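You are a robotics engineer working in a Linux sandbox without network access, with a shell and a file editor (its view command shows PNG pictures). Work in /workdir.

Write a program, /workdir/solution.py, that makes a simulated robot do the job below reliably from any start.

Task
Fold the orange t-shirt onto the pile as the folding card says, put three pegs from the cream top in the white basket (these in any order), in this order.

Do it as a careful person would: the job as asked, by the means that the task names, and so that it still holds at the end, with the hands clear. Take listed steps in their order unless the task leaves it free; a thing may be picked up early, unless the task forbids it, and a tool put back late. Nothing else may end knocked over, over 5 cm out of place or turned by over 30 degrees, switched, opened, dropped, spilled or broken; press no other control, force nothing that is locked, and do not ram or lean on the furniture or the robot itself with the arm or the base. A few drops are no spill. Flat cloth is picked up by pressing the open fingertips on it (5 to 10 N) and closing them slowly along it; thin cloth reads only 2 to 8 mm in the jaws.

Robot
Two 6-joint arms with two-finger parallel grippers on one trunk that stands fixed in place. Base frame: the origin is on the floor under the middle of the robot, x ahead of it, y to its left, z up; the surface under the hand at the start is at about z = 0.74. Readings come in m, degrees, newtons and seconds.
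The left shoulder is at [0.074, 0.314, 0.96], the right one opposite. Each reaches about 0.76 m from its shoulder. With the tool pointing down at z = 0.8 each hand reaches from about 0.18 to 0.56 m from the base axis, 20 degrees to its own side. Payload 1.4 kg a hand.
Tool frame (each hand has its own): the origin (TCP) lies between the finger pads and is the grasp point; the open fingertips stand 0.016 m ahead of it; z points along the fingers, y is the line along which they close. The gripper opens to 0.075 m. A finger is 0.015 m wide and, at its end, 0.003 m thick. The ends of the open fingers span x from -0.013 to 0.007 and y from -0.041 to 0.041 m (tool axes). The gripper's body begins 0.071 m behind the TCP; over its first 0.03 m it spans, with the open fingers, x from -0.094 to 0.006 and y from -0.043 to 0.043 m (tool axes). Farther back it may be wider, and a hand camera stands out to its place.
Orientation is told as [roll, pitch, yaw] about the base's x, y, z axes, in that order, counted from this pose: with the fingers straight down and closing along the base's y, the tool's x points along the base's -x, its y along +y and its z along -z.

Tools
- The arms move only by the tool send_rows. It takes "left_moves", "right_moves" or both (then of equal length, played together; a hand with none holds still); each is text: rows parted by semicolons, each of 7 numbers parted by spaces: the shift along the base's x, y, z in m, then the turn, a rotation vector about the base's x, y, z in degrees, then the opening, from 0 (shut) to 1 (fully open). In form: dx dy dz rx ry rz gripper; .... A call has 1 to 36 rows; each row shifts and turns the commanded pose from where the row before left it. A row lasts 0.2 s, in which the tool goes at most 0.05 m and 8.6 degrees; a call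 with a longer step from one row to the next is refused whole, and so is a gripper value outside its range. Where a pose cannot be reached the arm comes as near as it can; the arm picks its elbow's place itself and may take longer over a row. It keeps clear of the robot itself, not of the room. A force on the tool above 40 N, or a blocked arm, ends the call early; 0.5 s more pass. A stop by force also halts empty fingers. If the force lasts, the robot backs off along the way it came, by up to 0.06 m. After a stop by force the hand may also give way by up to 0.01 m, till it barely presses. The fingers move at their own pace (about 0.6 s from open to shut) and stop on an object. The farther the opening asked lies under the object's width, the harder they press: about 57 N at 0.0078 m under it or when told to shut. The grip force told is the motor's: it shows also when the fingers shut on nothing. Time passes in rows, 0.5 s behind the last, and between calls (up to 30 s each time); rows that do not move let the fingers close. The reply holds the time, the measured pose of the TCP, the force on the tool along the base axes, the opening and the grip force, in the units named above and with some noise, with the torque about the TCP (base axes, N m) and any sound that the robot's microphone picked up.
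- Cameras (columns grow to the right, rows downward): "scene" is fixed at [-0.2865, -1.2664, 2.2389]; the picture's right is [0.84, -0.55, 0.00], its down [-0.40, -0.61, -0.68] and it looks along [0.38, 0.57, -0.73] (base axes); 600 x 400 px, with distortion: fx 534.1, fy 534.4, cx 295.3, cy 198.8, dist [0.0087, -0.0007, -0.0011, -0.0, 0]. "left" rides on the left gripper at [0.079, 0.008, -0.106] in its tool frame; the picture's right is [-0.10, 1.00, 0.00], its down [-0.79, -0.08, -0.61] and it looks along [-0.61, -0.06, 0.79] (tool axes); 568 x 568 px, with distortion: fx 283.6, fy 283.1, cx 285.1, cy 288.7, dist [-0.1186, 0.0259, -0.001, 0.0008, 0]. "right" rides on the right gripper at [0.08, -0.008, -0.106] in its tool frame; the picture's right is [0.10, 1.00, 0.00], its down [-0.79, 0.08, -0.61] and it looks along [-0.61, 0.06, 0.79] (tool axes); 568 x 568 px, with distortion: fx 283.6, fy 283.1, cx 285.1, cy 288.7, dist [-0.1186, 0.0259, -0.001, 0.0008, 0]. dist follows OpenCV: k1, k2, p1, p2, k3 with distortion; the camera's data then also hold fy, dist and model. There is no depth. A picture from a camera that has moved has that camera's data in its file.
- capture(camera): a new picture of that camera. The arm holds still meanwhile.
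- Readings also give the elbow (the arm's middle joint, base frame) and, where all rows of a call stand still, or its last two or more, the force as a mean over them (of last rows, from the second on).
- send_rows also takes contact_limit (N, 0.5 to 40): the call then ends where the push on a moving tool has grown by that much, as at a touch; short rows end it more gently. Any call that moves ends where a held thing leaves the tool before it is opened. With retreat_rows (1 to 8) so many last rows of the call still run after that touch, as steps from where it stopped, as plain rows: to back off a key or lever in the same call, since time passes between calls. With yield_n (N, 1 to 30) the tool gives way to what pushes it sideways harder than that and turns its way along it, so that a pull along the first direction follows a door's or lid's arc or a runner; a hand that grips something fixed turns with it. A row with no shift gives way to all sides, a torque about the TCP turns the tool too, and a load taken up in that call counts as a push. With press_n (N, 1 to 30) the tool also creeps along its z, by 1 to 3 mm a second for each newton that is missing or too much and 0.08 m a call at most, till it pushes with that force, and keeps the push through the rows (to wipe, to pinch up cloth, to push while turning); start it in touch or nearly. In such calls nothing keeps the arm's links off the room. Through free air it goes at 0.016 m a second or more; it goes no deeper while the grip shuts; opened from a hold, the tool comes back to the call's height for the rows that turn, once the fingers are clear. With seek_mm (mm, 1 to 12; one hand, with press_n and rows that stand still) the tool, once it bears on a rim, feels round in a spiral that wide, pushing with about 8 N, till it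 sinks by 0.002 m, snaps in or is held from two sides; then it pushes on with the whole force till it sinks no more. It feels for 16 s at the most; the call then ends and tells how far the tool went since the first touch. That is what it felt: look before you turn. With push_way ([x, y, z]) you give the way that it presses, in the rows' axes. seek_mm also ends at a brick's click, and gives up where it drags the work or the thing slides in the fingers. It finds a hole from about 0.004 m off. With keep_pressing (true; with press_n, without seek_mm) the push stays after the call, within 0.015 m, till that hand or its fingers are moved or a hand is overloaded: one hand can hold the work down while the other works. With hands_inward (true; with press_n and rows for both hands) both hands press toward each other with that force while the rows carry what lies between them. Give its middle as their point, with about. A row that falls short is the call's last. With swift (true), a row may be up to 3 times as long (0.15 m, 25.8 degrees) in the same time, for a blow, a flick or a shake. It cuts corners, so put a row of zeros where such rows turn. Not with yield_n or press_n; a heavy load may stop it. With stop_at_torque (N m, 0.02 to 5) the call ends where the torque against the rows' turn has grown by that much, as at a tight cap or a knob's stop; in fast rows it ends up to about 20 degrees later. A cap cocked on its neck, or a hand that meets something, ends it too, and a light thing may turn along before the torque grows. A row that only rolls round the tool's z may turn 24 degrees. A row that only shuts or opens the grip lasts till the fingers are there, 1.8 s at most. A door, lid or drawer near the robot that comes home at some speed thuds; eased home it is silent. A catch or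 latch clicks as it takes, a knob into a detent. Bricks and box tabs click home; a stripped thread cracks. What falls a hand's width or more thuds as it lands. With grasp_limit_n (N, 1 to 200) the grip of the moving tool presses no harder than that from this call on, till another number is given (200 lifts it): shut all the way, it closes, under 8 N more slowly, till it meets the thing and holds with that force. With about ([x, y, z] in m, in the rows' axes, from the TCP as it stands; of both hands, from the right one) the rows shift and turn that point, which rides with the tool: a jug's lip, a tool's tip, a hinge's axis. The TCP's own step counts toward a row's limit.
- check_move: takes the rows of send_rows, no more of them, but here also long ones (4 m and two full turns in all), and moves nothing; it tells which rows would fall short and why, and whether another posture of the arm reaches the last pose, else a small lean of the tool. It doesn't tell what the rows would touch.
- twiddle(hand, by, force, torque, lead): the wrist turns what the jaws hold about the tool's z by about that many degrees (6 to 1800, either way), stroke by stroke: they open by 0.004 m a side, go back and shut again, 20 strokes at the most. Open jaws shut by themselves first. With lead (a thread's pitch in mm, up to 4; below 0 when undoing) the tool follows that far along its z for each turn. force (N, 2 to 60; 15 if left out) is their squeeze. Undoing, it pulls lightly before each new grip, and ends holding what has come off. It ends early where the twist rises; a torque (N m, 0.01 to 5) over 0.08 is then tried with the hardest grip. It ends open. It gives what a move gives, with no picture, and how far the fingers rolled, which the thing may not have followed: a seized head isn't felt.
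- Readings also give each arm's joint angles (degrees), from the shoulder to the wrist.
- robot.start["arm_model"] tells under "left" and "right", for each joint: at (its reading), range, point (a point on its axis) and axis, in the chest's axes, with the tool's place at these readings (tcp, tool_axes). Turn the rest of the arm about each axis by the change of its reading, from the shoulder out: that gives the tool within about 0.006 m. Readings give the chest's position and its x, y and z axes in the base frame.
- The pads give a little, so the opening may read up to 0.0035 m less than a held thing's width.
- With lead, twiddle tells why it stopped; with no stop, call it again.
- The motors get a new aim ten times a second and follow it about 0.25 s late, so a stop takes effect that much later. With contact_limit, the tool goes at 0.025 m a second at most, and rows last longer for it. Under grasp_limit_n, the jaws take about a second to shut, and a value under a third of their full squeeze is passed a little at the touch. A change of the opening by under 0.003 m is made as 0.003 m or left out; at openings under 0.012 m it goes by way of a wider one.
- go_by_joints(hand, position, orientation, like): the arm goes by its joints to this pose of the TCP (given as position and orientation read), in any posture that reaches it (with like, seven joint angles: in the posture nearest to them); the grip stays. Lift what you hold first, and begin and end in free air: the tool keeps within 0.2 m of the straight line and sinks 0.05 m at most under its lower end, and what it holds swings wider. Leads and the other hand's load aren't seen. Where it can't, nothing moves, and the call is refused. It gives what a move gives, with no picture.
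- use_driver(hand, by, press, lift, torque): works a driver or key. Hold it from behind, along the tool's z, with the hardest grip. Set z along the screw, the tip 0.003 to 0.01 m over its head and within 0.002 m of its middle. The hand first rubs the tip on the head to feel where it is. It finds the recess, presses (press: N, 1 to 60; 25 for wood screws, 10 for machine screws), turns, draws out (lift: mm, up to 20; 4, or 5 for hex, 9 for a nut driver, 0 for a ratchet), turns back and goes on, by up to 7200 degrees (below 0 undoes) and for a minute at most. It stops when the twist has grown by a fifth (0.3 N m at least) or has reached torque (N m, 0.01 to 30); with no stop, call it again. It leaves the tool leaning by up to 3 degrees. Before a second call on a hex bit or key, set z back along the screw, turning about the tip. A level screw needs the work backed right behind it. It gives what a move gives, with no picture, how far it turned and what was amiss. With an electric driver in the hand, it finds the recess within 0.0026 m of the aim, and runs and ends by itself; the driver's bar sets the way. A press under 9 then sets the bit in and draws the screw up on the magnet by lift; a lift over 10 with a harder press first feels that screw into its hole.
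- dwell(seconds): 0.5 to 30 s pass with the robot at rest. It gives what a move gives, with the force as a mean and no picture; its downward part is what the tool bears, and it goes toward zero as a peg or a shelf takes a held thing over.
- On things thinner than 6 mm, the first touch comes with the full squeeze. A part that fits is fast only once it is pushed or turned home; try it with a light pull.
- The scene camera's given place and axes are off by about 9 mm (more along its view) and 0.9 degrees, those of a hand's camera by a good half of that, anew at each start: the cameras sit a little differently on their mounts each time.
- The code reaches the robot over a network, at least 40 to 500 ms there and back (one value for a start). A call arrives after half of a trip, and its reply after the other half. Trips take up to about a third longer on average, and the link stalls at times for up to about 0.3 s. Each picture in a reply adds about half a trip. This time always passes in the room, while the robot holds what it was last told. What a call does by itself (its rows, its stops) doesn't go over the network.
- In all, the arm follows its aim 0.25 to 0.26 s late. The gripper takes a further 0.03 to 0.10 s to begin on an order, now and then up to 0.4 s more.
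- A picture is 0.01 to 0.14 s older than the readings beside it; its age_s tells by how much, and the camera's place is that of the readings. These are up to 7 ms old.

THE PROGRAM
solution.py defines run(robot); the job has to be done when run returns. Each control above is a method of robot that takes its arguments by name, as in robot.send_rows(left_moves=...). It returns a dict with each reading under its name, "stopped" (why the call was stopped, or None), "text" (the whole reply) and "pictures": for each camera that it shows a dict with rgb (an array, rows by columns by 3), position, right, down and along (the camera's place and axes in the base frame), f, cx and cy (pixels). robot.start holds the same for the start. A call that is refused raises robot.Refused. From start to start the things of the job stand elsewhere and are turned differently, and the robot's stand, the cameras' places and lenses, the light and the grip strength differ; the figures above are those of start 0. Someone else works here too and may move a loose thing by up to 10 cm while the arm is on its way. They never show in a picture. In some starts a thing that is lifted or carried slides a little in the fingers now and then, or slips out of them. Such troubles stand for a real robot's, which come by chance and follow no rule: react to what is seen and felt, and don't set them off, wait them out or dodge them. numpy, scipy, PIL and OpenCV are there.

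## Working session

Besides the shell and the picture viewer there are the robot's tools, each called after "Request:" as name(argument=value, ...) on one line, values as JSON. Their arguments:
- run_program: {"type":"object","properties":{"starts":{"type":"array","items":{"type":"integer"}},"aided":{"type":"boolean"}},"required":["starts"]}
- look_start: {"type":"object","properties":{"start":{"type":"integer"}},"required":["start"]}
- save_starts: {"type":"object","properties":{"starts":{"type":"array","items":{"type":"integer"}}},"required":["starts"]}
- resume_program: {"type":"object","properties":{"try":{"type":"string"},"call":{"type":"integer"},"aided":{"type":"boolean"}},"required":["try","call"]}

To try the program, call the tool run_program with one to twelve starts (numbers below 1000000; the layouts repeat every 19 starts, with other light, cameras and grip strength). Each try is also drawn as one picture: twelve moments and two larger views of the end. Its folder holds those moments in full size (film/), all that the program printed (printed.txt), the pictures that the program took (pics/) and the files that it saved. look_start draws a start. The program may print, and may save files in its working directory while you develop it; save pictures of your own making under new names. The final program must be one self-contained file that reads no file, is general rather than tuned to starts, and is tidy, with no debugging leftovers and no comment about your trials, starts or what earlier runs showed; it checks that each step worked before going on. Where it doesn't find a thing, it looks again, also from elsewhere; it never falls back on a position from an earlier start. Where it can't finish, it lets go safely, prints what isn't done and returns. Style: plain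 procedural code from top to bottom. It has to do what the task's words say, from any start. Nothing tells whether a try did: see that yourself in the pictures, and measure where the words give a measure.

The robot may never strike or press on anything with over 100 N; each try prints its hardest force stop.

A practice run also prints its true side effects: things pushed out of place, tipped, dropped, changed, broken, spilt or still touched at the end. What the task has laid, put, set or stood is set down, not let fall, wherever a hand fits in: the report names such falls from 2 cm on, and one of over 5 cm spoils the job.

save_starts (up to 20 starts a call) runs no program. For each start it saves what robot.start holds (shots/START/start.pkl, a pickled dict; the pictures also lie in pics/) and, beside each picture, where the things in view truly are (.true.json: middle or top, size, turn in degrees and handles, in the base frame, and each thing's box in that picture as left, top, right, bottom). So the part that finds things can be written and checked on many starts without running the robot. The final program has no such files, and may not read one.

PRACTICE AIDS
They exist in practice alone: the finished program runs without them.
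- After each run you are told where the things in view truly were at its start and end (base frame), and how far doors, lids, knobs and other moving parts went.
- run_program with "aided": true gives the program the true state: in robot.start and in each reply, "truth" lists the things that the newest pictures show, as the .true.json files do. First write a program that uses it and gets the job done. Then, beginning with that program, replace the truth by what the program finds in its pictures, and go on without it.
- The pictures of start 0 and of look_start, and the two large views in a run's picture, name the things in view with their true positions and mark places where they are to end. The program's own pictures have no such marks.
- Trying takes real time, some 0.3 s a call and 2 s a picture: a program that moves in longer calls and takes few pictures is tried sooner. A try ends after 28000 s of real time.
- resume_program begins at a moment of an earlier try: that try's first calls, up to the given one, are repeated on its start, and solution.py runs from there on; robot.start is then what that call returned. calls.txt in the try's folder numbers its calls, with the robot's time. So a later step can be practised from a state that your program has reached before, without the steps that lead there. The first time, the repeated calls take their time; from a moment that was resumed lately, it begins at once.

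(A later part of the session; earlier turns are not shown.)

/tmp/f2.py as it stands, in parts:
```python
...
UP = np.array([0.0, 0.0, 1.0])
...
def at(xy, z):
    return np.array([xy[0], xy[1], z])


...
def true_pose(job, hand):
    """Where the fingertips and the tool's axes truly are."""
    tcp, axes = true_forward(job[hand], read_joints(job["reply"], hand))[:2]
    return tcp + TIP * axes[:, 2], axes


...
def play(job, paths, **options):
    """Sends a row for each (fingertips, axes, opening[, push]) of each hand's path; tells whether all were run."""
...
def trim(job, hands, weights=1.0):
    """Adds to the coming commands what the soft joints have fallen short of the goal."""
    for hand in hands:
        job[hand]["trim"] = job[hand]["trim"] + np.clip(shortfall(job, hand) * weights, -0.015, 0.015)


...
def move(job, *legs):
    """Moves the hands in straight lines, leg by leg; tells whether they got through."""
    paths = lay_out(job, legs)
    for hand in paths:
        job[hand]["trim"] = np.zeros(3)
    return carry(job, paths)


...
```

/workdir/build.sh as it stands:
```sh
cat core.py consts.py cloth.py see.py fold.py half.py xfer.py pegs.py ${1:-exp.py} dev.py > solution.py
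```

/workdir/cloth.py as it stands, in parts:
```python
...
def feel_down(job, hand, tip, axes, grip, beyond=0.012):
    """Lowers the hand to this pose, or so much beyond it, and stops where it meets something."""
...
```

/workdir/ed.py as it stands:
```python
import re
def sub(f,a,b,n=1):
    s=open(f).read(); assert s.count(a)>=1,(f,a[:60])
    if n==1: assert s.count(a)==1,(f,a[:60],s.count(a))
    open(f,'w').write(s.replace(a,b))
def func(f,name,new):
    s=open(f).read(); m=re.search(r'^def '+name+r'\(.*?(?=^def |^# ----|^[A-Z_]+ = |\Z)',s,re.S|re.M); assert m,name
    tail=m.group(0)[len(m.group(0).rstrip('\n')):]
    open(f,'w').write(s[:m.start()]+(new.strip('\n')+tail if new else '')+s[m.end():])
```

View /workdir/v/a.png

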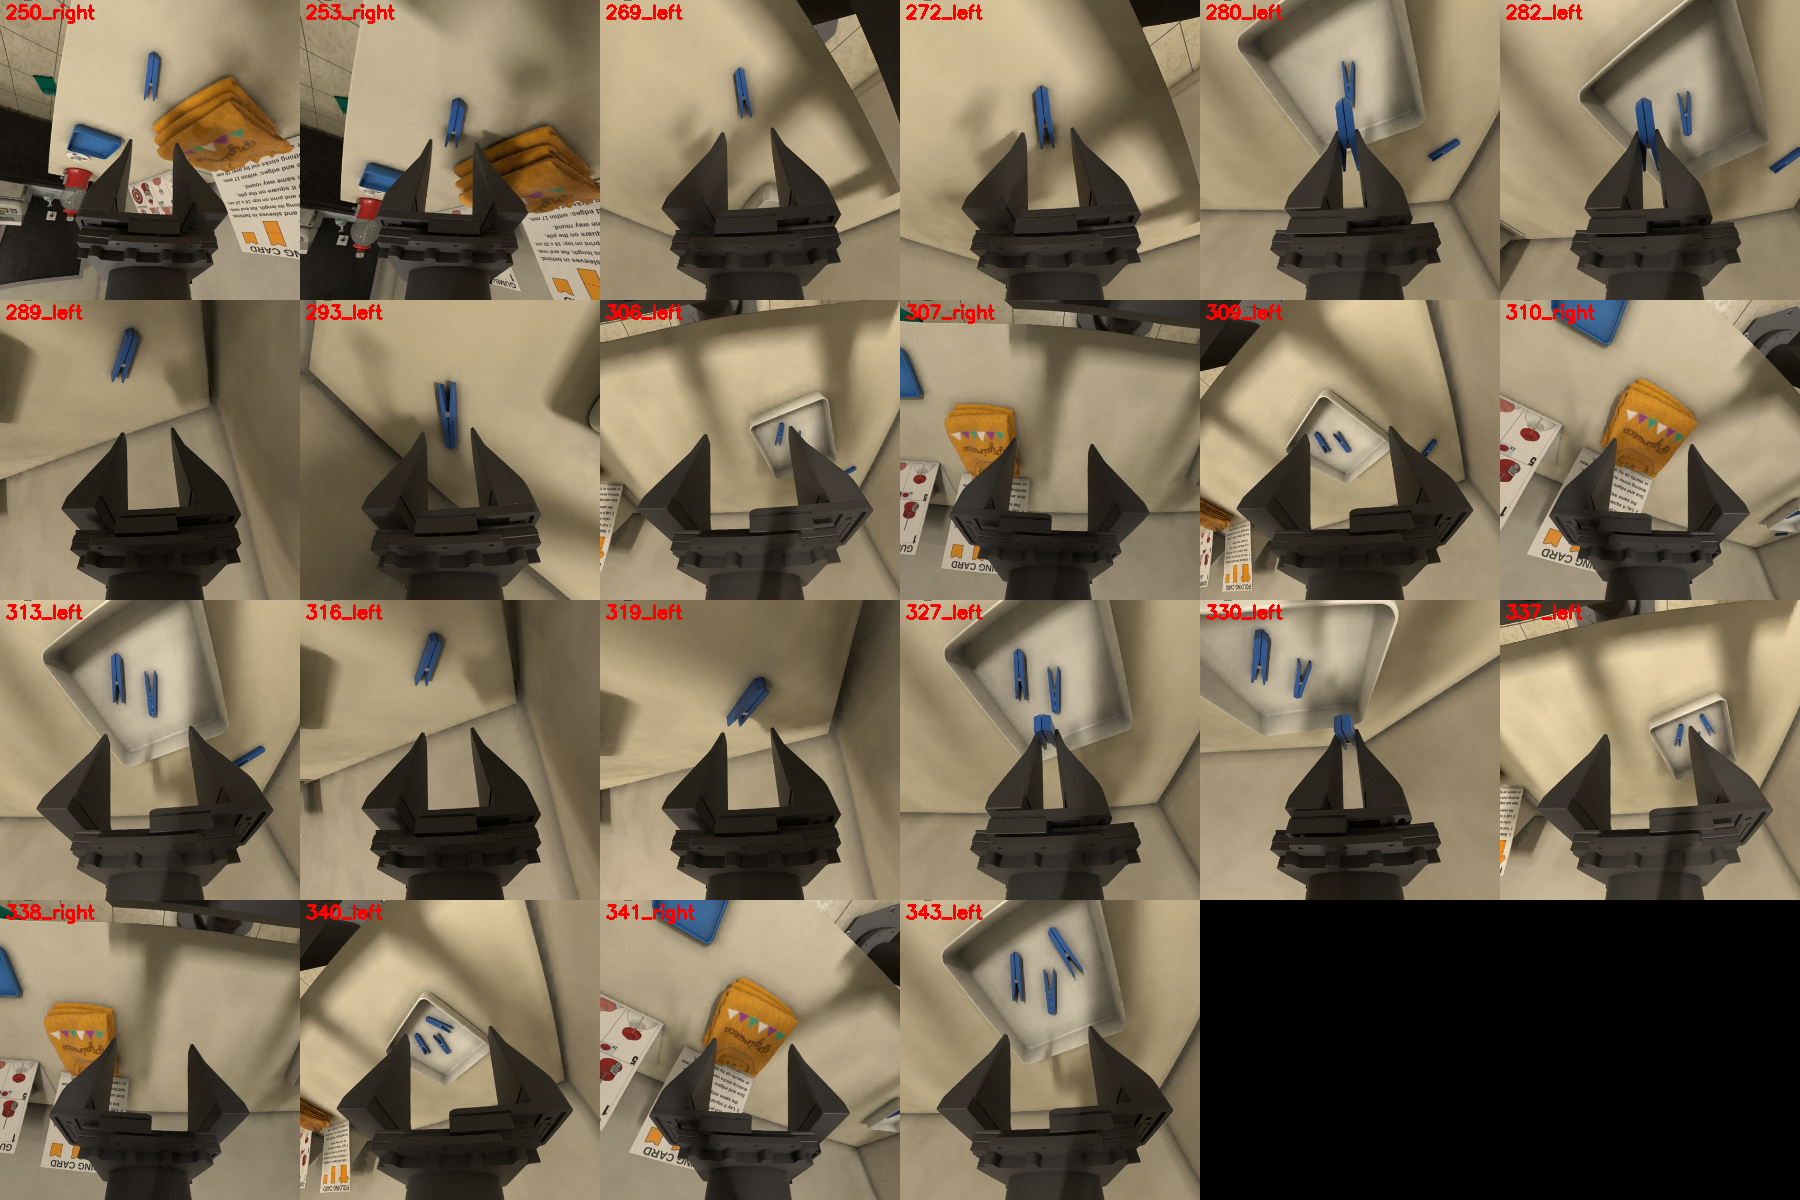

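```bash
cd /workdir; grep -E "^(peg grasp|felt|peg held|ROUND|TROUBLE|peg seen)" runs/029_start89/say.txt | cut -c1-200; echo; grep -c "^felt False" runs/029*/say.txt runs/03[012]*/say.txt | tr '\n' ' '; echo; grep -h "^felt False" runs/029*/say.txt runs/03[012]*/say.txt | awk '{print $NF}' | tr -d ']' | sort -n | tr '\n' ' '; python3 - <<'E'
import json,glob,numpy as np
np.set_printoptions(precision=3,suppress=True)
for f in sorted(glob.glob('/workdir/runs/033_start203/pics/*left.json')):
    n=int(f.split('/')[-1][:3])
    if n>=185: p=json.load(open(f)); print(n,np.array(p['position']),np.array(p['along']),np.array(p['right']))
E
sed -n 298,365p core.py
```

```text
runs/029_start118/say.txt:0 runs/029_start151/say.txt:0 runs/029_start78/say.txt:0 runs/029_start89/say.txt:0 runs/029_start90/say.txt:0 runs/029_start91/say.txt:0 runs/030_start100/say.txt:4 runs/030_start77/say.txt:7 runs/030_start83/say.txt:4 runs/030_start85/say.txt:6 runs/030_start86/say.txt:0 runs/030_start88/say.txt:6 runs/031_start105/say.txt:5 runs/031_start109/say.txt:7 runs/031_start110/say.txt:7 runs/031_start119/say.txt:7 runs/031_start137/say.txt:5 runs/031_start170/say.txt:9 runs/032_start114/say.txt:8 runs/032_start116/say.txt:6 runs/032_start117/say.txt:5 runs/032_start120/say.txt:6 runs/032_start130/say.txt:8 runs/032_start138/say.txt:14 
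-1.0043 -0.9956 -0.2502 -0.0415              0.0504 0.0806 0.2963 0.3681 0.3781 0.5526 0.6439 0.6723 0.6749 0.6839 0.7556 0.9022 0.9343 0.9554 0.9973 1.0163 1.0435 1.0611 1.1006 1.2326 1.3083 1.3138 1.3547 1.4146 1.4294 1.4794 1.5415 1.5804 1.5939 1.6275 1.7032 1.7486 2.0458 2.0611 2.0883 2.1405 2.1556 2.4116 2.4143 2.4178 2.4873 2.5743 2.7808 2.8415 2.8738 2.9415 3.1152 3.1981 3.4182 3.4491 3.4949 3.6114 3.6454 3.6863 3.7168 3.7916 3.9022 3.9704 4.1728 4.3549 4.4967 4.5853 4.6081 4.7867 4.7933 4.8287 4.8367 5.0347 5.4338 5.4426 6.1185 6.3257 6.3927 6.8247 6.8714 7.3049 7.3551 7.9281 8.5858 8.9025 9.0861 9.5791 10.4382 11.5121 12.2217 16.5332 16.5679 16.8049 16.9111 29.1912 31.1083 32.2763 33.3614 33.7528 44.1477 44.7768 45.5036 187 [0.213 0.34  1.117] [ 0.612 -0.063 -0.788] [ 0.081  0.997 -0.017]
191 [0.351 0.419 1.081] [ 0.671 -0.046 -0.74 ] [0.082 0.997 0.012]
194 [0.411 0.29  0.998] [ 0.625 -0.063 -0.778] [ 0.075  0.997 -0.019]
197 [0.602 0.41  0.97 ] [-0.201  0.594 -0.779] [-0.811 -0.546 -0.207]
201 [0.587 0.356 0.848] [-0.026  0.914 -0.405] [-0.979 -0.105 -0.175]
204 [0.637 0.429 0.982] [-0.015  0.471 -0.882] [-0.704 -0.631 -0.326]
207 [0.517 0.541 0.833] [ 0.848 -0.441 -0.295] [0.513 0.822 0.247]
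219 [0.211 0.339 1.122] [ 0.624 -0.056 -0.78 ] [ 0.066  0.998 -0.018]
222 [0.352 0.418 1.082] [ 0.672 -0.044 -0.739] [0.076 0.997 0.01 ]
225 [0.409 0.29  0.996] [ 0.619 -0.065 -0.783] [ 0.079  0.997 -0.021]
229 [0.227 0.435 0.969] [ 0.046 -0.626 -0.779] [0.999 0.049 0.021]
232 [0.23  0.439 0.896] [ 0.018 -0.627 -0.779] [ 1.     0.031 -0.002]
240 [0.408 0.295 0.998] [ 0.617 -0.063 -0.784] [ 0.074  0.997 -0.021]
242 [0.405 0.299 0.973] [ 0.607 -0.087 -0.79 ] [ 0.113  0.993 -0.022]
269 [ 0.25  -0.056  0.974] [ 0.413  0.424 -0.806] [-0.731  0.682 -0.015]
272 [ 0.251 -0.071  0.904] [ 0.391  0.445 -0.806] [-0.76   0.65  -0.009]
280 [0.414 0.294 0.997] [ 0.65  -0.052 -0.758] [ 0.066  0.998 -0.011]
282 [0.378 0.261 0.973] [ 0.59  -0.167 -0.79 ] [ 0.237  0.971 -0.028]
289 [0.513 0.551 0.891] [ 0.923 -0.336 -0.189] [0.368 0.915 0.165]
293 [0.629 0.442 0.911] [-0.001  0.458 -0.889] [-0.721 -0.617 -0.317]
306 [0.225 0.181 1.119] [ 0.611 -0.068 -0.789] [ 0.074  0.997 -0.029]
309 [0.294 0.437 1.095] [ 0.54  -0.318 -0.779] [ 0.502  0.865 -0.004]
313 [0.41  0.294 0.994] [ 0.625 -0.064 -0.778] [ 0.077  0.997 -0.02 ]
316 [0.514 0.559 0.883] [ 0.904 -0.394 -0.166] [0.421 0.888 0.186]
319 [0.52  0.54  0.817] [ 0.915 -0.353 -0.194] [0.382 0.913 0.14 ]
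327 [0.407 0.294 0.992] [ 0.643 -0.072 -0.763] [ 0.082  0.996 -0.025]
330 [0.305 0.257 0.895] [ 0.887  0.422 -0.186] [-0.407  0.906  0.112]
337 [0.225 0.181 1.118] [ 0.604 -0.071 -0.794] [ 0.087  0.996 -0.023]
340 [0.295 0.437 1.095] [ 0.537 -0.315 -0.782] [ 0.501  0.865 -0.005]
343 [0.408 0.293 0.995] [ 0.648 -0.063 -0.759] [ 0.078  0.997 -0.016]
def trim(job, hands, weights=1.0):
    """Adds to the coming commands what the soft joints have fallen short of the goal."""
    for hand in hands:
        job[hand]["trim"] = job[hand]["trim"] + np.clip(shortfall(job, hand) * weights, -0.015, 0.015)


def between(first, second, share):
    return (first[0] + share * (second[0] - first[0]),
            turn(share * turn_vector(second[1] @ first[1].T)) @ first[1], first[2] + share * (second[2] - first[2]))


def lay_out(job, legs):
    """legs is a list of (speed in m a row, {hand: (fingertips, axes, opening)}); None keeps what was before."""
    hands = [hand for hand in HANDS if any(hand in goals for _, goals in legs)]
    now = {hand: job[hand]["goal"] + (job[hand]["grip"],) for hand in hands}
    paths = {hand: [] for hand in hands}
    for speed, goals in legs:
        then = {hand: tuple(old if new is None else new for old, new in zip(now[hand], goals.get(hand, now[hand])))
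                for hand in hands}
        count = 1 + int(max(max(np.linalg.norm(then[hand][0] - now[hand][0]) / speed,
                                np.linalg.norm(turn_vector(then[hand][1] @ now[hand][1].T)) / 0.125) for hand in hands))
        for hand in hands:
            paths[hand] += [between(now[hand], then[hand], (i + 1) / count) for i in range(count)]
        now = then
    return paths


def move(job, *legs):
    """Moves the hands in straight lines, leg by leg; tells whether they got through."""
    paths = lay_out(job, legs)
    for hand in paths:
        job[hand]["trim"] = np.zeros(3)
    return carry(job, paths)


# ---------------------------------------------------------------- the cameras

def as_view(job, name, picture):
    """A picture together with its camera's calibrated place."""
    view = dict(picture, name=name)
    view["given"] = (np.array(picture["position"], float),
                     Rotation.from_matrix(np.array([picture["right"], picture["down"], picture["along"]]).T).as_matrix())
    if name in HANDS:
        tcp, axes = read_pose(job["reply"], name)
        view["q"] = read_joints(job["reply"], name)
        view["on_tool"] = (axes.T @ (view["given"][0] - tcp), axes.T @ view["given"][1])
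    view["wobble"] = np.zeros(3)
    place_camera(job, view)
    return view


def place_camera(job, view):
    """Sets the view's true place and axes from the calibration."""
    if view["name"] in HANDS:
        arm = job[view["name"]]
        tcp, tool, points, directions = true_forward(arm, view["q"])
        view["place"] = tcp + tool @ (view["on_tool"][0] + arm["mount"][3:])
        view["axes"] = turn(view["wobble"]) @ tool @ turn(arm["mount"][:3]) @ view["on_tool"][1]
        view["chain"] = (tool, points, directions)
    else:
        view["place"] = view["given"][0] + job["scene_mount"][3:]
        view["axes"] = turn(job["scene_mount"][:3]) @ view["given"][1]


def look(job, name):
    return as_view(job, name, job["robot"].capture(camera=name)["pictures"][name])
```

```bash
cd /workdir; for r in runs/03[012]*; do awk -v r=$r '/^peg grasp|^resting/{g=$0} /^  #/{c=$0} /^felt False/{v=$NF; gsub(/\]/,"",v); if (v=="") v=$(NF-1); if (v+0>11) {print r, substr(g,1,110); print "    ", substr(c,1,230); print "    ", $0}}' $r/say.txt; done; sed -n 262,298p core.py
```

```text
runs/030_start77 resting left 0.33039805897054975 (array([0.6692, 0.4646, 0.7476]), 'drop', 1, 'tilt', 22, 'lean', 39, 'yaw', -
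       #238 send_rows ['contact_limit'] t=472.6 wall=2352 stop=stopped in row 10 (left hand): the force on the tool changed by as much as was asked; the commanded pose now lies on the row's line, as far along as the tool got | l [0.674
     felt False [ 8.5087  3.7443 11.5121]
runs/030_start77 resting left 0.33039805897054975 (array([0.6692, 0.4646, 0.7476]), 'drop', 1, 'tilt', 22, 'lean', 39, 'yaw', -
       #239 send_rows ['contact_limit'] t=473.9 wall=2354 stop=stopped in row 2 (left hand): the force on the tool changed by as much as was asked; the commanded pose now lies on the row's line, as far along as the tool got | l [0.6731
     felt False [ 7.4568  3.426  12.509 ]
runs/030_start77 resting left 0.33039805897054975 (array([0.6692, 0.4646, 0.7476]), 'drop', 1, 'tilt', 22, 'lean', 39, 'yaw', -
       #240 send_rows ['contact_limit'] t=476.0 wall=2359 stop=stopped in row 3 (left hand): the force on the tool changed by as much as was asked; the commanded pose now lies on the row's line, as far along as the tool got | l [0.6708
     felt False [ 5.2681  2.3721 12.2217]
runs/031_start119 resting left 0.23208917248585392 (array([0.72 , 0.244, 0.753]), 'drop', 5, 'tilt', 11, 'lean', 49, 'yaw', -5)
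       #186 send_rows ['contact_limit'] t=352.2 wall=1810 stop=stopped in row 6 (left hand): the force on the tool changed by as much as was asked; the commanded pose now lies on the row's line, as far along as the tool got | l [0.7198
     felt False [18.9335 -0.6218 45.5036]
runs/031_start119 resting left 0.23208917248585392 (array([0.72 , 0.244, 0.753]), 'drop', 5, 'tilt', 11, 'lean', 49, 'yaw', -5)
       #187 send_rows ['contact_limit'] t=354.4 wall=1814 stop=stopped in row 1 (left hand): the force on the tool changed by as much as was asked; the commanded pose now lies on the row's line, as far along as the tool got | l [0.7168
     felt False [15.4671 -1.2512 44.7768]
runs/031_start119 resting left 0.23208917248585392 (array([0.72 , 0.244, 0.753]), 'drop', 5, 'tilt', 11, 'lean', 49, 'yaw', -5)
       #188 send_rows ['contact_limit'] t=356.9 wall=1819 stop=stopped in row 3 (left hand): the force on the tool changed by as much as was asked; the commanded pose now lies on the row's line, as far along as the tool got | l [0.7168
     felt False [15.6092 -2.1364 44.1477]
runs/031_start170 peg grasp left [0.4176 0.5405 0.9216] 0.3852910507828408
       #166 send_rows ['contact_limit'] t=288.6 wall=1587 stop=stopped in row 3 (left hand): the force on the tool changed by as much as was asked; the commanded pose now lies on the row's line, as far along as the tool got | l [0.4235
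     felt False [ 0.4312 -3.6143 16.5332]
runs/032_start138 resting left 0.5753318915188108 (array([0.724 , 0.244 , 0.7637]), 'drop', 15, 'tilt', 14, 'lean', 51, 'yaw', -
       #203 send_rows ['contact_limit'] t=376.4 wall=1948 stop=stopped in row 5 (left hand): the force on the tool changed by as much as was asked; the commanded pose now lies on the row's line, as far along as the tool got | l [0.7233
     felt False [18.5134 -0.2857 33.7528]
runs/032_start138 resting left 0.5753318915188108 (array([0.724 , 0.244 , 0.7637]), 'drop', 15, 'tilt', 14, 'lean', 51, 'yaw', -
       #204 send_rows ['contact_limit'] t=378.4 wall=1951 stop=stopped in row 2 (left hand): the force on the tool changed by as much as was asked; the commanded pose now lies on the row's line, as far along as the tool got | l [0.7162
     felt False [12.1329  0.3437 32.2763]
runs/032_start138 resting left 0.5753318915188108 (array([0.724 , 0.244 , 0.7637]), 'drop', 15, 'tilt', 14, 'lean', 51, 'yaw', -
       #205 send_rows ['contact_limit'] t=382.0 wall=1957 stop=stopped in row 9 (left hand): the force on the tool changed by as much as was asked; the commanded pose now lies on the row's line, as far along as the tool got | l [0.7187
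     felt False [14.3908 -1.336  29.1912]
runs/032_start138 resting left 0.884690432515777 (array([0.732, 0.244, 0.773]), 'drop', 24, 'tilt', 18, 'lean', 54, 'yaw', -2)
       #214 send_rows ['contact_limit'] t=404.6 wall=2008 stop=stopped in row 10 (left hand): the force on the tool changed by as much as was asked; the commanded pose now lies on the row's line, as far along as the tool got | l [0.727
     felt False [14.4357 -0.3107 16.5679]
runs/032_start138 resting left 0.884690432515777 (array([0.732, 0.244, 0.773]), 'drop', 24, 'tilt', 18, 'lean', 54, 'yaw', -2)
       #215 send_rows ['contact_limit'] t=405.8 wall=2010 stop=stopped in row 1 (left hand): the force on the tool changed by as much as was asked; the commanded pose now lies on the row's line, as far along as the tool got | l [0.7271
     felt False [14.3678 -0.6232 16.8049]
runs/032_start138 resting left 0.884690432515777 (array([0.732, 0.244, 0.773]), 'drop', 24, 'tilt', 18, 'lean', 54, 'yaw', -2)
       #216 send_rows ['contact_limit'] t=407.1 wall=2013 stop=stopped in row 1 (left hand): the force on the tool changed by as much as was asked; the commanded pose now lies on the row's line, as far along as the tool got | l [0.7239
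     felt False [11.3016 -0.4261 16.9111]
runs/032_start138 resting left 0.5763908436215587 (array([0.724, 0.232, 0.764]), 'drop', 15, 'tilt', 11, 'lean', 50, 'yaw', -5)
       #276 send_rows ['contact_limit'] t=529.5 wall=2263 stop=stopped in row 7 (left hand): the force on the tool changed by as much as was asked; the commanded pose now lies on the row's line, as far along as the tool got | l [0.723,
     felt False [18.8369  1.3362 33.3614]
runs/032_start138 resting left 0.5763908436215587 (array([0.724, 0.232, 0.764]), 'drop', 15, 'tilt', 11, 'lean', 50, 'yaw', -5)
       #277 send_rows ['contact_limit'] t=532.5 wall=2270 stop=stopped in row 7 (left hand): the force on the tool changed by as much as was asked; the commanded pose now lies on the row's line, as far along as the tool got | l [0.719,
     felt False [14.4784 -0.6809 31.1083]
runs/032_start138 resting left 0.5763908436215587 (array([0.724, 0.232, 0.764]), 'drop', 15, 'tilt', 11, 'lean', 50, 'yaw', -5)
       #278 send_rows ['contact_limit'] t=535.4 wall=2276 stop=stopped in row 6 (left hand): the force on the tool changed by as much as was asked; the commanded pose now lies on the row's line, as far along as the tool got | l [0.7186
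     felt False [14.4172 -0.9923 31.958 ]
    for hand, path in paths.items():
        arm = job[hand]
        arm["command"], arm["grip"], arm["goal"] = commands[hand][-1][:2], path[-1][2], path[-1][:2]
        arm["astray"] = arm["astray"] or astray
    if not whole:
        note_stop(job, HANDS if reply["stopped"] else paths)
    return whole


def find_commands(job, hands):
    """After a call that fell short, reckons the commanded poses anew from where the hands rest in free air."""
    for hand in hands:
        arm = job[hand]
        if arm["astray"]:
            say("astray", *miss(job, [hand]))
            arm["aim"], arm["goal"], arm["astray"] = read_joints(job["reply"], hand), true_pose(job, hand), False
            arm["command"] = forward(arm, arm["aim"] + arm["drag"])[:2]


def carry(job, paths):
    """As play, but goes on from where a passing stop has left the hands."""
    for _ in range(3):
        if play(job, paths):
            return True
        if "blocked" in (job["reply"]["stopped"] or ""):
            break
        gaps = sum(np.linalg.norm([pose[0] - job[hand]["goal"][0] for pose in path], axis=1)
                   for hand, path in paths.items())
        paths = {hand: path[int(gaps.argmin()):] for hand, path in paths.items()}
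    return False


def shortfall(job, hand):
    return job[hand]["goal"][0] - true_pose(job, hand)[0]


def trim(job, hands, weights=1.0):
```

```bash
cd /workdir; awk '/^ROUND 0/{p=1} p' runs/032_start138/say.txt | sed -e 's/the force on the tool changed by as much as was asked; the commanded pose now lies on the row.s line, as far along as the tool got//' -e 's/| r .*//' | sed -n 18,75p | cut -c1-190; cat runs/032_start138/printed.txt; ls runs/032_start138/film
```

```text
  #196 send_rows [] t=357.2 wall=1907 stop=None | l [0.6366, 0.2499, 0.8771] F[-9.8, 1.1, -2.5] w0.0117 26.5
basket seen [0.752  0.244  1.5708] 0.49436143 [0. 0. 0.]
resting left 0.47248117649046695 (array([0.716 , 0.244 , 0.7613]), 'drop', 12, 'tilt', 11, 'lean', 49, 'yaw', -2)
  #198 send_rows [] t=364.9 wall=1925 stop=None | l [0.6937, 0.2516, 0.8535] F[-2.8, 1.1, 0.7] w0.0117 26.5
basket seen [0.76   0.244  1.5708] 0.61351556 [8. 0. 0.]
resting left 0.5753318915188108 (array([0.724 , 0.244 , 0.7637]), 'drop', 15, 'tilt', 14, 'lean', 51, 'yaw', -2)
  #200 send_rows [] t=372.4 wall=1942 stop=None | l [0.7, 0.2525, 0.8501] F[-8.5, 0.6, -0.4] w0.0117 26.5
  #201 send_rows [] t=373.6 wall=1944 stop=None | l [0.7053, 0.2523, 0.7961] F[-0.9, 0.3, 3.0] w0.0121 27.0
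  #202 send_rows [] t=374.6 wall=1946 stop=None | l [0.7184, 0.253, 0.7943] F[-1.4, -0.2, 6.3] w0.0121 26.8
  #203 send_rows ['contact_limit'] t=376.4 wall=1948 stop=stopped in row 5 (left hand):  | l [0.7233, 0.2527, 0.7852] F[0.5, -0.8, -0.1] w0.0121 27.8
felt False [18.5134 -0.2857 33.7528]
  #204 send_rows ['contact_limit'] t=378.4 wall=1951 stop=stopped in row 2 (left hand):  | l [0.7162, 0.2529, 0.7849] F[2.7, -0.7, 1.2] w0.0121 27.6
felt False [12.1329  0.3437 32.2763]
  #205 send_rows ['contact_limit'] t=382.0 wall=1957 stop=stopped in row 9 (left hand):  | l [0.7187, 0.2516, 0.7813] F[1.4, 0.1, -0.4] w0.0121 27.2
felt False [14.3908 -1.336  29.1912]
lowered [14.3908 -1.336  29.1912]
  #206 send_rows [] t=383.3 wall=1959 stop=None | l [0.7087, 0.2529, 0.8499] F[0.1, -0.3, -1.1] w0.0121 27.2
  #207 send_rows [] t=384.6 wall=1962 stop=None | l [0.6404, 0.2504, 0.8723] F[6.7, -1.1, 0.7] w0.0121 26.7
basket seen [0.76   0.244  1.5708] 0.596523 [0. 0. 0.]
resting left 0.7142091112053459 (array([0.736 , 0.244 , 0.7678]), 'drop', 19, 'tilt', 18, 'lean', 54, 'yaw', -2)
  #209 send_rows [] t=392.4 wall=1983 stop=None | l [0.7107, 0.2539, 0.8489] F[-7.5, 0.0, 0.1] w0.0121 26.7
basket seen [0.768  0.244  1.5708] 0.6207535 [8. 0. 0.]
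resting left 0.884690432515777 (array([0.732, 0.244, 0.773]), 'drop', 24, 'tilt', 18, 'lean', 54, 'yaw', -2)
  #211 send_rows [] t=399.8 wall=2000 stop=None | l [0.7099, 0.2538, 0.8487] F[-4.0, 0.0, -2.3] w0.0121 26.9
  #212 send_rows [] t=401.0 wall=2002 stop=None | l [0.7043, 0.2548, 0.7863] F[1.1, 1.1, 2.4] w0.0121 27.3
  #213 send_rows [] t=401.8 wall=2004 stop=None | l [0.722, 0.2524, 0.7937] F[-7.0, 2.0, 2.6] w0.0121 26.8
  #214 send_rows ['contact_limit'] t=404.6 wall=2008 stop=stopped in row 10 (left hand):  | l [0.7273, 0.2526, 0.7782] F[-0.4, -0.3, -0.5] w0.0121 27.2
felt False [14.4357 -0.3107 16.5679]
  #215 send_rows ['contact_limit'] t=405.8 wall=2010 stop=stopped in row 1 (left hand):  | l [0.7271, 0.2529, 0.7783] F[0.9, 0.4, 0.0] w0.0121 27.1
felt False [14.3678 -0.6232 16.8049]
  #216 send_rows ['contact_limit'] t=407.1 wall=2013 stop=stopped in row 1 (left hand):  | l [0.7239, 0.2529, 0.7783] F[-6.4, 2.0, 0.0] w0.0121 26.9
felt False [11.3016 -0.4261 16.9111]
lowered [11.3016 -0.4261 16.9111]
  #217 send_rows [] t=408.6 wall=2015 stop=None | l [0.7273, 0.2518, 0.7838] F[-7.6, -0.1, 0.9] w0.03 0.1
set down [14.7155 -0.8781 22.6799]
  #218 send_rows [] t=409.8 wall=2017 stop=None | l [0.719, 0.2535, 0.8517] F[-0.4, 0.0, -1.3] w0.03 0.1
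peg grasp left [0.4576 0.1473 0.9685] 2.331468351712829e-16
  #219 send_rows [] t=413.1 wall=2021 stop=None | l [0.4363, 0.1527, 0.8484] F[3.6, -3.0, -1.5] w0.0417 0.1
peg seen [0.4563 0.1495 0.9817] [-1.3004  2.1781 13.1944]
peg grasp left [0.4563 0.1495 0.9817] 2.331468351712829e-16
  #221 send_rows [] t=414.6 wall=2025 stop=None | l [0.4356, 0.1555, 0.8238] F[-0.1, -0.6, 1.3] w0.0417 0.0
  #222 send_rows [] t=415.7 wall=2026 stop=None | l [0.433, 0.1564, 0.7842] F[-0.1, 0.4, 1.2] w0.0417 0.0
peg seen [0.4581 0.1478 0.9766] [ 1.7814 -1.6696 -5.1697]
  #224 send_rows [] t=416.8 wall=2029 stop=None | l [0.4369, 0.1533, 0.7766] F[-3.2, 3.0, 0.7] w0.0417 0.0
  #225 send_rows [] t=417.6 wall=2030 stop=None | l [0.4355, 0.1557, 0.7718] F[0.2, -0.7, 1.2] w0.0417 0.0
  #226 send_rows ['contact_limit'] t=420.2 wall=2033 stop=None | l [0.4359, 0.1545, 0.7494] F[-1.9, 0.0, 4.4] w0.0417 0.3
felt True [ 0.7638 -0.6121 -1.3674]
  #227 send_rows ['grasp_limit_n'] t=422.1 wall=2035 stop=None | l [0.4342, 0.157, 0.7493] F[-2.7, 1.6, 6.1] w0.0137 29.8
peg held 0.0137 29.8 l [-0.8  2.4  8.4] rot [-0.3 -0.3  0.3]
  #228 send_rows [] t=423.5 wall=2037 stop=None | l [0.4437, 0.1545, 0.8541] F[-0.2, -0.2, -1.2] w0.0137 29.7
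  #229 send_rows [] t=426.6 wall=2043 stop=None | l [0.6486, 0.2547, 0.8737] F[-8.2, 0.3, -0.9] w0.0137 29.5
basket seen [0.76   0.244  1.5708] 0.5564415 [-8.  0.  0.]
resting left 0.5892018740126036 (array([0.724 , 0.256 , 0.7644]), 'drop', 16, 'tilt', 11, 'lean', 49, 'yaw', -4)
  #231 send_rows [] t=434.5 wall=2062 stop=None | l [0.7024, 0.265, 0.851] F[-7.3, -0.4, 0.6] w0.0137 29.8
basket seen [0.776  0.252  1.4835] 0.61281455 [ 16.       8.     -87.2665]
resting left 0.7345932940497769 (array([0.7401, 0.2551, 0.7674]), 'drop', 19, 'tilt', 18, 'lean', 55, 'yaw', -4)
  #233 send_rows [] t=441.8 wall=2081 stop=None | l [0.7209, 0.2642, 0.8485] F[-8.8, -0.1, -0.3] w0.0137 29.6
  #234 send_rows [] t=443.0 wall=2083 stop=None | l [0.7216, 0.2627, 0.7864] F[-0.5, 0.4, 2.6] w0.0137 29.5
00_0s.png
01_17s.png
02_44s.png
03_68s.png
04_102s.png
05_130s.png
06_178s.png
07_230s.png
08_290s.png
09_365s.png
10_461s.png
11_570s.png
```

```bash
cd /workdir; python3 - <<'E'
import glob,re,numpy as np
R=[]
for run in sorted(glob.glob('runs/03[012]*')):
    last=None
    for l in open(run+'/say.txt'):
        if l.startswith('  #') and 'contact_limit' in l:
            last=l
        if l.startswith('felt') and last:
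            z=float(l.split('[')[1].replace(']','').split()[2]); 
            h='r' if 'right hand' in last else 'l'
            P={m[0]:np.array(eval(m[1])) for m in re.findall(r'\| ([lr]) (\[.*?\])',last)}
            h=min(P,key=lambda k:P[k][2]); d=np.linalg.norm(P[h][:2]-[.074,.314*(1 if h=='l' else -1)])
            R.append((d,l.split()[1],z))
R.sort()
for a,b in zip(np.arange(.15,.7,.05),np.arange(.2,.75,.05)):
    S=[r for r in R if a<=r[0]<b]; print('%.2f'%a,'whole',[round(r[2]) for r in S if r[1]=='True'],'stop',[round(r[2]) for r in S if r[1]=='False'])
E
grep -n "feel_down" *.py | grep -v -E "^(final|solution)"
```

```text
0.15 whole [] stop [0]
0.20 whole [] stop [4]
0.25 whole [] stop [3, 2, 1, 1, 1, 5, 0, 2, 6, 4, 1]
0.30 whole [] stop [2, 5, 1, 2, 4, 1, 2, -1, 3, 8, 4, 3]
0.35 whole [-2, -1, -1, 0, 1, 0, -1, -2, 1] stop [2, 1, 3, 1, 1, 3, 1, 0, 5, 2, 4, 1, 1, 2, 6, 0, 9, 1, -1, 1, 1, 4, 8, 3, 1, 3, 5, 3, 3, 1]
0.40 whole [-1, 2, -2] stop [0, 1, 2, 2, 5, 5, 1, 7, 4, 2, 1, 0, 1, 2, 2, 6, 17, 5, 4, 4, 1, 1, 1, 7, 4, 3, 5, 1]
0.45 whole [0, 2, 1, 1, 1, 4] stop [4, 2]
0.50 whole [0, 2, 2] stop [7, 4, 10, 5]
0.55 whole [4, 2, 2] stop [10, 5]
0.60 whole [0, 2, -1, -6, 7, -5, 0] stop [7, 12, 13, 12, 6, 4, 32, 45, 44, 29, 46, 32, 31, 9]
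0.65 whole [13, 3, 5, 6, 8] stop [34, 9, 17, 33, 17, 17, 2, 0, 2]
cloth.py:126:def feel_down(job, hand, tip, axes, grip, beyond=0.012):
e32.py:14:    feel_down(job, hand, tip, axes, 0.0)
pegs.py:99:    feel_down(job, hand, *approach_peg(job, hand, peg), PEG_OPENING / FULL_OPEN)
pegs.py:161:    feel_down(job, hand, tip, axes, 0.0)
```

```bash
cd /workdir; python3 - <<'E'
from ed import *
func('cloth.py','feel_down','''def feel_down(job, hand, tip, axes, grip, beyond=0.012):
    """Lowers the hand to this pose, or so much beyond it, and stops where it meets something.

    The farther the arm is stretched out, the softer it is and the more its joints' friction shows as a force.
    """
    limit = np.interp(np.linalg.norm(tip[:2] - job[hand]["base"]), [0.52, 0.62], [6.0, 14.0])
    move(job, (0.025, {hand: (tip + 0.026 * UP, axes, grip)}))
    trim(job, [hand])
    play(job, {hand: [(tip + 0.02 * UP, axes, grip)]})
    for _ in range(3):
        heights = np.arange(tip[2] - beyond, min(job[hand]["goal"][0][2], tip[2] + 0.02) + 0.001, 0.003)[::-1]
        whole = play(job, {hand: [(at(tip, z), axes, grip) for z in heights]}, contact_limit=limit)
        say("felt", whole, (true_pose(job, hand)[0] - tip) * 1000)
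        if true_pose(job, hand)[0][2] < tip[2] + 0.011:
            break
        if whole:
            trim(job, [hand], 0.5)
''')
E
sed -n 124,145p cloth.py
```

```text
def feel_down(job, hand, tip, axes, grip, beyond=0.012):
    """Lowers the hand to this pose, or so much beyond it, and stops where it meets something.

    The farther the arm is stretched out, the softer it is and the more its joints' friction shows as a force.
    """
    limit = np.interp(np.linalg.norm(tip[:2] - job[hand]["base"]), [0.52, 0.62], [6.0, 14.0])
    move(job, (0.025, {hand: (tip + 0.026 * UP, axes, grip)}))
    trim(job, [hand])
    play(job, {hand: [(tip + 0.02 * UP, axes, grip)]})
    for _ in range(3):
        heights = np.arange(tip[2] - beyond, min(job[hand]["goal"][0][2], tip[2] + 0.02) + 0.001, 0.003)[::-1]
        whole = play(job, {hand: [(at(tip, z), axes, grip) for z in heights]}, contact_limit=limit)
        say("felt", whole, (true_pose(job, hand)[0] - tip) * 1000)
        if true_pose(job, hand)[0][2] < tip[2] + 0.011:
            break
        if whole:
            trim(job, [hand], 0.5)


def put_down(job, hand, floor):
```

```bash
cd /workdir; sh build.sh; PEGS=1 G='felt' python3 mock.py 13 2>&1 | tail -8
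```

```text
felt True [ -0.6991  -2.4389 -11.9106]
felt True [ -0.2256  -1.3527 -11.6419]
felt True [ -0.6112  -0.0694 -11.9629]
felt True [  0.8425   1.7786 -11.8347]
felt True [  1.5093  -2.0231 -11.9161]
felt True [  0.4931   2.5973 -11.8873]
felt True [ -0.3146  -4.2471 -11.9929]
start 13 t 145.6 cpu 10 {} SHORT {}
```

Request:
run_program(starts=[222,214,226,215,211,200], aided=true)

```text
start 222: the program ran to its end; ended at 464 s after 249 calls; force stops 0; side effects: none; picture: runs/034_start222/film.png
truly, at the start (base frame, m): orange t-shirt middle [0.464, -0.129, 0.742], its own corners (two of the hem, then the upper outer ends) [[0.66, -0.337, 0.742], [0.33, -0.381, 0.742], [0.199, -0.049, 0.743], [0.699, 0.018, 0.743]], the middle of its top edge [0.437, 0.072, 0.742], 100% lying open; peg middle [0.236, 0.353, 0.746], turned 96.0 degrees; white basket top [0.479, 0.278, 0.744], turned -71.0 degrees; peg middle [0.292, -0.524, 0.746], turned -60.0 degrees; peg middle [0.58, 0.479, 0.746], turned -53.0 degrees; folded orange t-shirt middle [0.474, -0.547, 0.771], turned -93.0 degrees; folded orange t-shirt middle [0.472, -0.546, 0.75], turned -95.0 degrees; white basket middle [0.479, 0.278, 0.765], turned -71.0 degrees; blue scrap tray middle [0.28, -0.76, 0.751], turned -90.0 degrees
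truly, at the end (base frame, m): orange t-shirt middle [0.465, -0.546, 0.793], its own corners (two of the hem, then the upper outer ends) [[0.566, -0.548, 0.801], [0.567, -0.564, 0.802], [0.488, -0.563, 0.796], [0.478, -0.543, 0.793]], the middle of its top edge [0.562, -0.539, 0.797], 25% lying open; peg middle [0.481, 0.28, 0.75], turned 177.0 degrees; white basket top [0.479, 0.282, 0.744], turned -71.0 degrees; peg middle [0.468, 0.233, 0.75], turned 168.0 degrees; peg middle [0.508, 0.325, 0.75], turned 2.0 degrees; white basket middle [0.479, 0.282, 0.765], turned -71.0 degrees; folded orange t-shirt middle [0.471, -0.549, 0.771], turned -90.0 degrees; folded orange t-shirt middle [0.47, -0.549, 0.75], turned -93.0 degrees; blue scrap tray middle [0.28, -0.76, 0.751], turned -90.0 degrees

start 214: the program ran to its end; ended at 550 s after 259 calls; force stops 1, the hardest at 40 N; side effects: none; picture: runs/034_start214/film.png
truly, at the start (base frame, m): orange t-shirt middle [0.465, -0.242, 0.742], its own corners (two of the hem, then the upper outer ends) [[0.309, -0.002, 0.742], [0.642, -0.018, 0.742], [0.711, -0.368, 0.743], [0.207, -0.344, 0.743]], the middle of its top edge [0.455, -0.444, 0.742], 100% lying open; peg middle [0.44, 0.153, 0.746], turned 57.0 degrees; white basket top [0.76, 0.244, 0.744], turned 2.0 degrees; peg middle [0.249, -0.604, 0.746], turned 11.0 degrees; peg middle [0.431, 0.439, 0.746], turned 162.0 degrees
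truly, at the end (base frame, m): orange t-shirt middle [0.45, -0.617, 0.792], its own corners (two of the hem, then the upper outer ends) [[0.548, -0.558, 0.792], [0.545, -0.61, 0.792], [0.458, -0.577, 0.79], [0.48, -0.652, 0.795]], the middle of its top edge [0.552, -0.598, 0.795], 27% lying open; peg middle [0.718, 0.252, 0.75], turned 174.0 degrees; white basket top [0.756, 0.243, 0.744], turned 1.0 degrees; peg middle [0.726, 0.272, 0.751], turned -7.0 degrees; peg middle [0.713, 0.248, 0.762], turned -179.0 degrees; folded orange t-shirt middle [0.467, -0.614, 0.771], turned -79.0 degrees; folded orange t-shirt middle [0.465, -0.603, 0.75], turned -83.0 degrees; blue scrap tray middle [0.28, -0.86, 0.751], turned -90.0 degrees

start 226: the program ran to its end; ended at 483 s after 245 calls; force stops 0; side effects: none; picture: runs/034_start226/film.png
truly, at the start (base frame, m): orange t-shirt middle [0.514, -0.129, 0.742], its own corners (two of the hem, then the upper outer ends) [[0.705, -0.342, 0.742], [0.373, -0.377, 0.742], [0.251, -0.042, 0.743], [0.753, 0.012, 0.743]], the middle of its top edge [0.493, 0.072, 0.742], 100% lying open; peg middle [0.29, -0.518, 0.746], turned 142.0 degrees; white basket top [0.5, 0.258, 0.744], turned -73.0 degrees; peg middle [0.315, 0.261, 0.746], turned -73.0 degrees; peg middle [0.469, 0.472, 0.746], turned 2.0 degrees; folded orange t-shirt middle [0.499, -0.527, 0.771], turned -104.0 degrees; white basket middle [0.5, 0.258, 0.765], turned -73.0 degrees; folded orange t-shirt middle [0.497, -0.525, 0.75], turned -107.0 degrees; blue scrap tray middle [0.33, -0.76, 0.751], turned -90.0 degrees
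truly, at the end (base frame, m): orange t-shirt middle [0.486, -0.517, 0.791], its own corners (two of the hem, then the upper outer ends) [[0.6, -0.506, 0.792], [0.581, -0.567, 0.796], [0.505, -0.488, 0.793], [0.497, -0.565, 0.791]], the middle of its top edge [0.582, -0.551, 0.795], 28% lying open; peg middle [0.501, 0.265, 0.75], turned -4.0 degrees; white basket top [0.5, 0.259, 0.744], turned -73.0 degrees; peg middle [0.506, 0.219, 0.75], turned 168.0 degrees; peg middle [0.572, 0.24, 0.75], turned 107.0 degrees; folded orange t-shirt middle [0.503, -0.517, 0.771], turned -104.0 degrees; folded orange t-shirt middle [0.504, -0.509, 0.75], turned -105.0 degrees; white basket middle [0.5, 0.259, 0.765], turned -73.0 degrees; blue scrap tray middle [0.33, -0.76, 0.751], turned -90.0 degrees

start 215: the program ran to its end; ended at 428 s after 233 calls; force stops 0; side effects: none; picture: runs/034_start215/film.png
truly, at the start (base frame, m): orange t-shirt middle [0.515, -0.091, 0.742], its own corners (two of the hem, then the upper outer ends) [[0.336, 0.131, 0.742], [0.669, 0.149, 0.742], [0.774, -0.192, 0.743], [0.27, -0.22, 0.743]], the middle of its top edge [0.526, -0.294, 0.742], 100% lying open; peg middle [0.309, 0.382, 0.746], turned 22.0 degrees; white basket top [0.54, 0.329, 0.744], turned -117.0 degrees; peg middle [0.285, -0.509, 0.746], turned 80.0 degrees; peg middle [0.395, 0.499, 0.746], turned 17.0 degrees; folded orange t-shirt middle [0.466, -0.457, 0.771], turned -110.0 degrees; folded orange t-shirt middle [0.464, -0.451, 0.75], turned -113.0 degrees; blue scrap tray middle [0.33, -0.71, 0.751], turned -90.0 degrees; white basket middle [0.54, 0.329, 0.765], turned -117.0 degrees
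truly, at the end (base frame, m): orange t-shirt middle [0.473, -0.453, 0.792], its own corners (two of the hem, then the upper outer ends) [[0.594, -0.453, 0.794], [0.559, -0.512, 0.799], [0.478, -0.438, 0.786], [0.478, -0.483, 0.796]], the middle of its top edge [0.564, -0.49, 0.793], 28% lying open; peg middle [0.528, 0.339, 0.75], turned 5.0 degrees; white basket top [0.54, 0.329, 0.744], turned -117.0 degrees; peg middle [0.506, 0.385, 0.75], turned 13.0 degrees; peg middle [0.553, 0.292, 0.75], turned -180.0 degrees; folded orange t-shirt middle [0.483, -0.455, 0.771], turned -104.0 degrees; folded orange t-shirt middle [0.481, -0.455, 0.75], turned -107.0 degrees; white basket middle [0.54, 0.329, 0.765], turned -117.0 degrees; blue scrap tray middle [0.33, -0.71, 0.751], turned -90.0 degrees

start 211: the program ran to its end; ended at 540 s after 285 calls; force stops 0; side effects: none; picture: runs/034_start211/film.png
truly, at the start (base frame, m): orange t-shirt middle [0.465, -0.279, 0.742], its own corners (two of the hem, then the upper outer ends) [[0.622, -0.518, 0.742], [0.289, -0.503, 0.742], [0.218, -0.153, 0.743], [0.722, -0.175, 0.743]], the middle of its top edge [0.474, -0.076, 0.742], 100% lying open; peg middle [0.271, -0.639, 0.746], turned -20.0 degrees; peg middle [0.444, 0.275, 0.746], turned 43.0 degrees; peg middle [0.324, 0.097, 0.746], turned -136.0 degrees; folded orange t-shirt middle [0.476, -0.659, 0.771], turned -103.0 degrees; folded orange t-shirt middle [0.474, -0.657, 0.75], turned -106.0 degrees; blue scrap tray middle [0.28, -0.91, 0.751], turned -90.0 degrees
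truly, at the end (base frame, m): orange t-shirt middle [0.47, -0.655, 0.792], its own corners (two of the hem, then the upper outer ends) [[0.589, -0.647, 0.797], [0.568, -0.716, 0.794], [0.492, -0.649, 0.798], [0.486, -0.668, 0.786]], the middle of its top edge [0.561, -0.666, 0.794], 28% lying open; peg middle [0.679, 0.064, 0.75], turned -23.0 degrees; white basket top [0.71, 0.048, 0.744], turned -108.0 degrees; peg middle [0.65, 0.023, 0.75], turned 154.0 degrees; peg middle [0.681, 0.115, 0.75], turned -3.0 degrees; folded orange t-shirt middle [0.476, -0.651, 0.771], turned -103.0 degrees; folded orange t-shirt middle [0.474, -0.655, 0.75], turned -107.0 degrees
Trying again: a peg has slipped out of the fingers

start 200: the program ran to its end; ended at 433 s after 246 calls; force stops 0; side effects: none; picture: runs/034_start200/film.png
truly, at the start (base frame, m): orange t-shirt middle [0.515, -0.229, 0.742], its own corners (two of the hem, then the upper outer ends) [[0.688, -0.456, 0.742], [0.355, -0.466, 0.742], [0.259, -0.122, 0.743], [0.764, -0.107, 0.743]], the middle of its top edge [0.509, -0.026, 0.742], 100% lying open; peg middle [0.279, -0.692, 0.746], turned 87.0 degrees; white basket top [0.737, 0.261, 0.744], turned -5.0 degrees; peg middle [0.364, 0.388, 0.746], turned 28.0 degrees; peg middle [0.338, 0.171, 0.746], turned 116.0 degrees
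truly, at the end (base frame, m): orange t-shirt middle [0.465, -0.624, 0.792], its own corners (two of the hem, then the upper outer ends) [[0.556, -0.565, 0.792], [0.582, -0.626, 0.794], [0.458, -0.592, 0.794], [0.49, -0.644, 0.787]], the middle of its top edge [0.559, -0.585, 0.79], 29% lying open; peg middle [0.721, 0.265, 0.75], turned -1.0 degrees; white basket top [0.745, 0.267, 0.744], turned -1.0 degrees; peg middle [0.71, 0.316, 0.75], turned -175.0 degrees; peg middle [0.688, 0.246, 0.75], turned 178.0 degrees; folded orange t-shirt middle [0.486, -0.619, 0.771], turned -69.0 degrees; folded orange t-shirt middle [0.478, -0.612, 0.75], turned -73.0 degrees; blue scrap tray middle [0.33, -0.86, 0.751], turned -90.0 degrees
```

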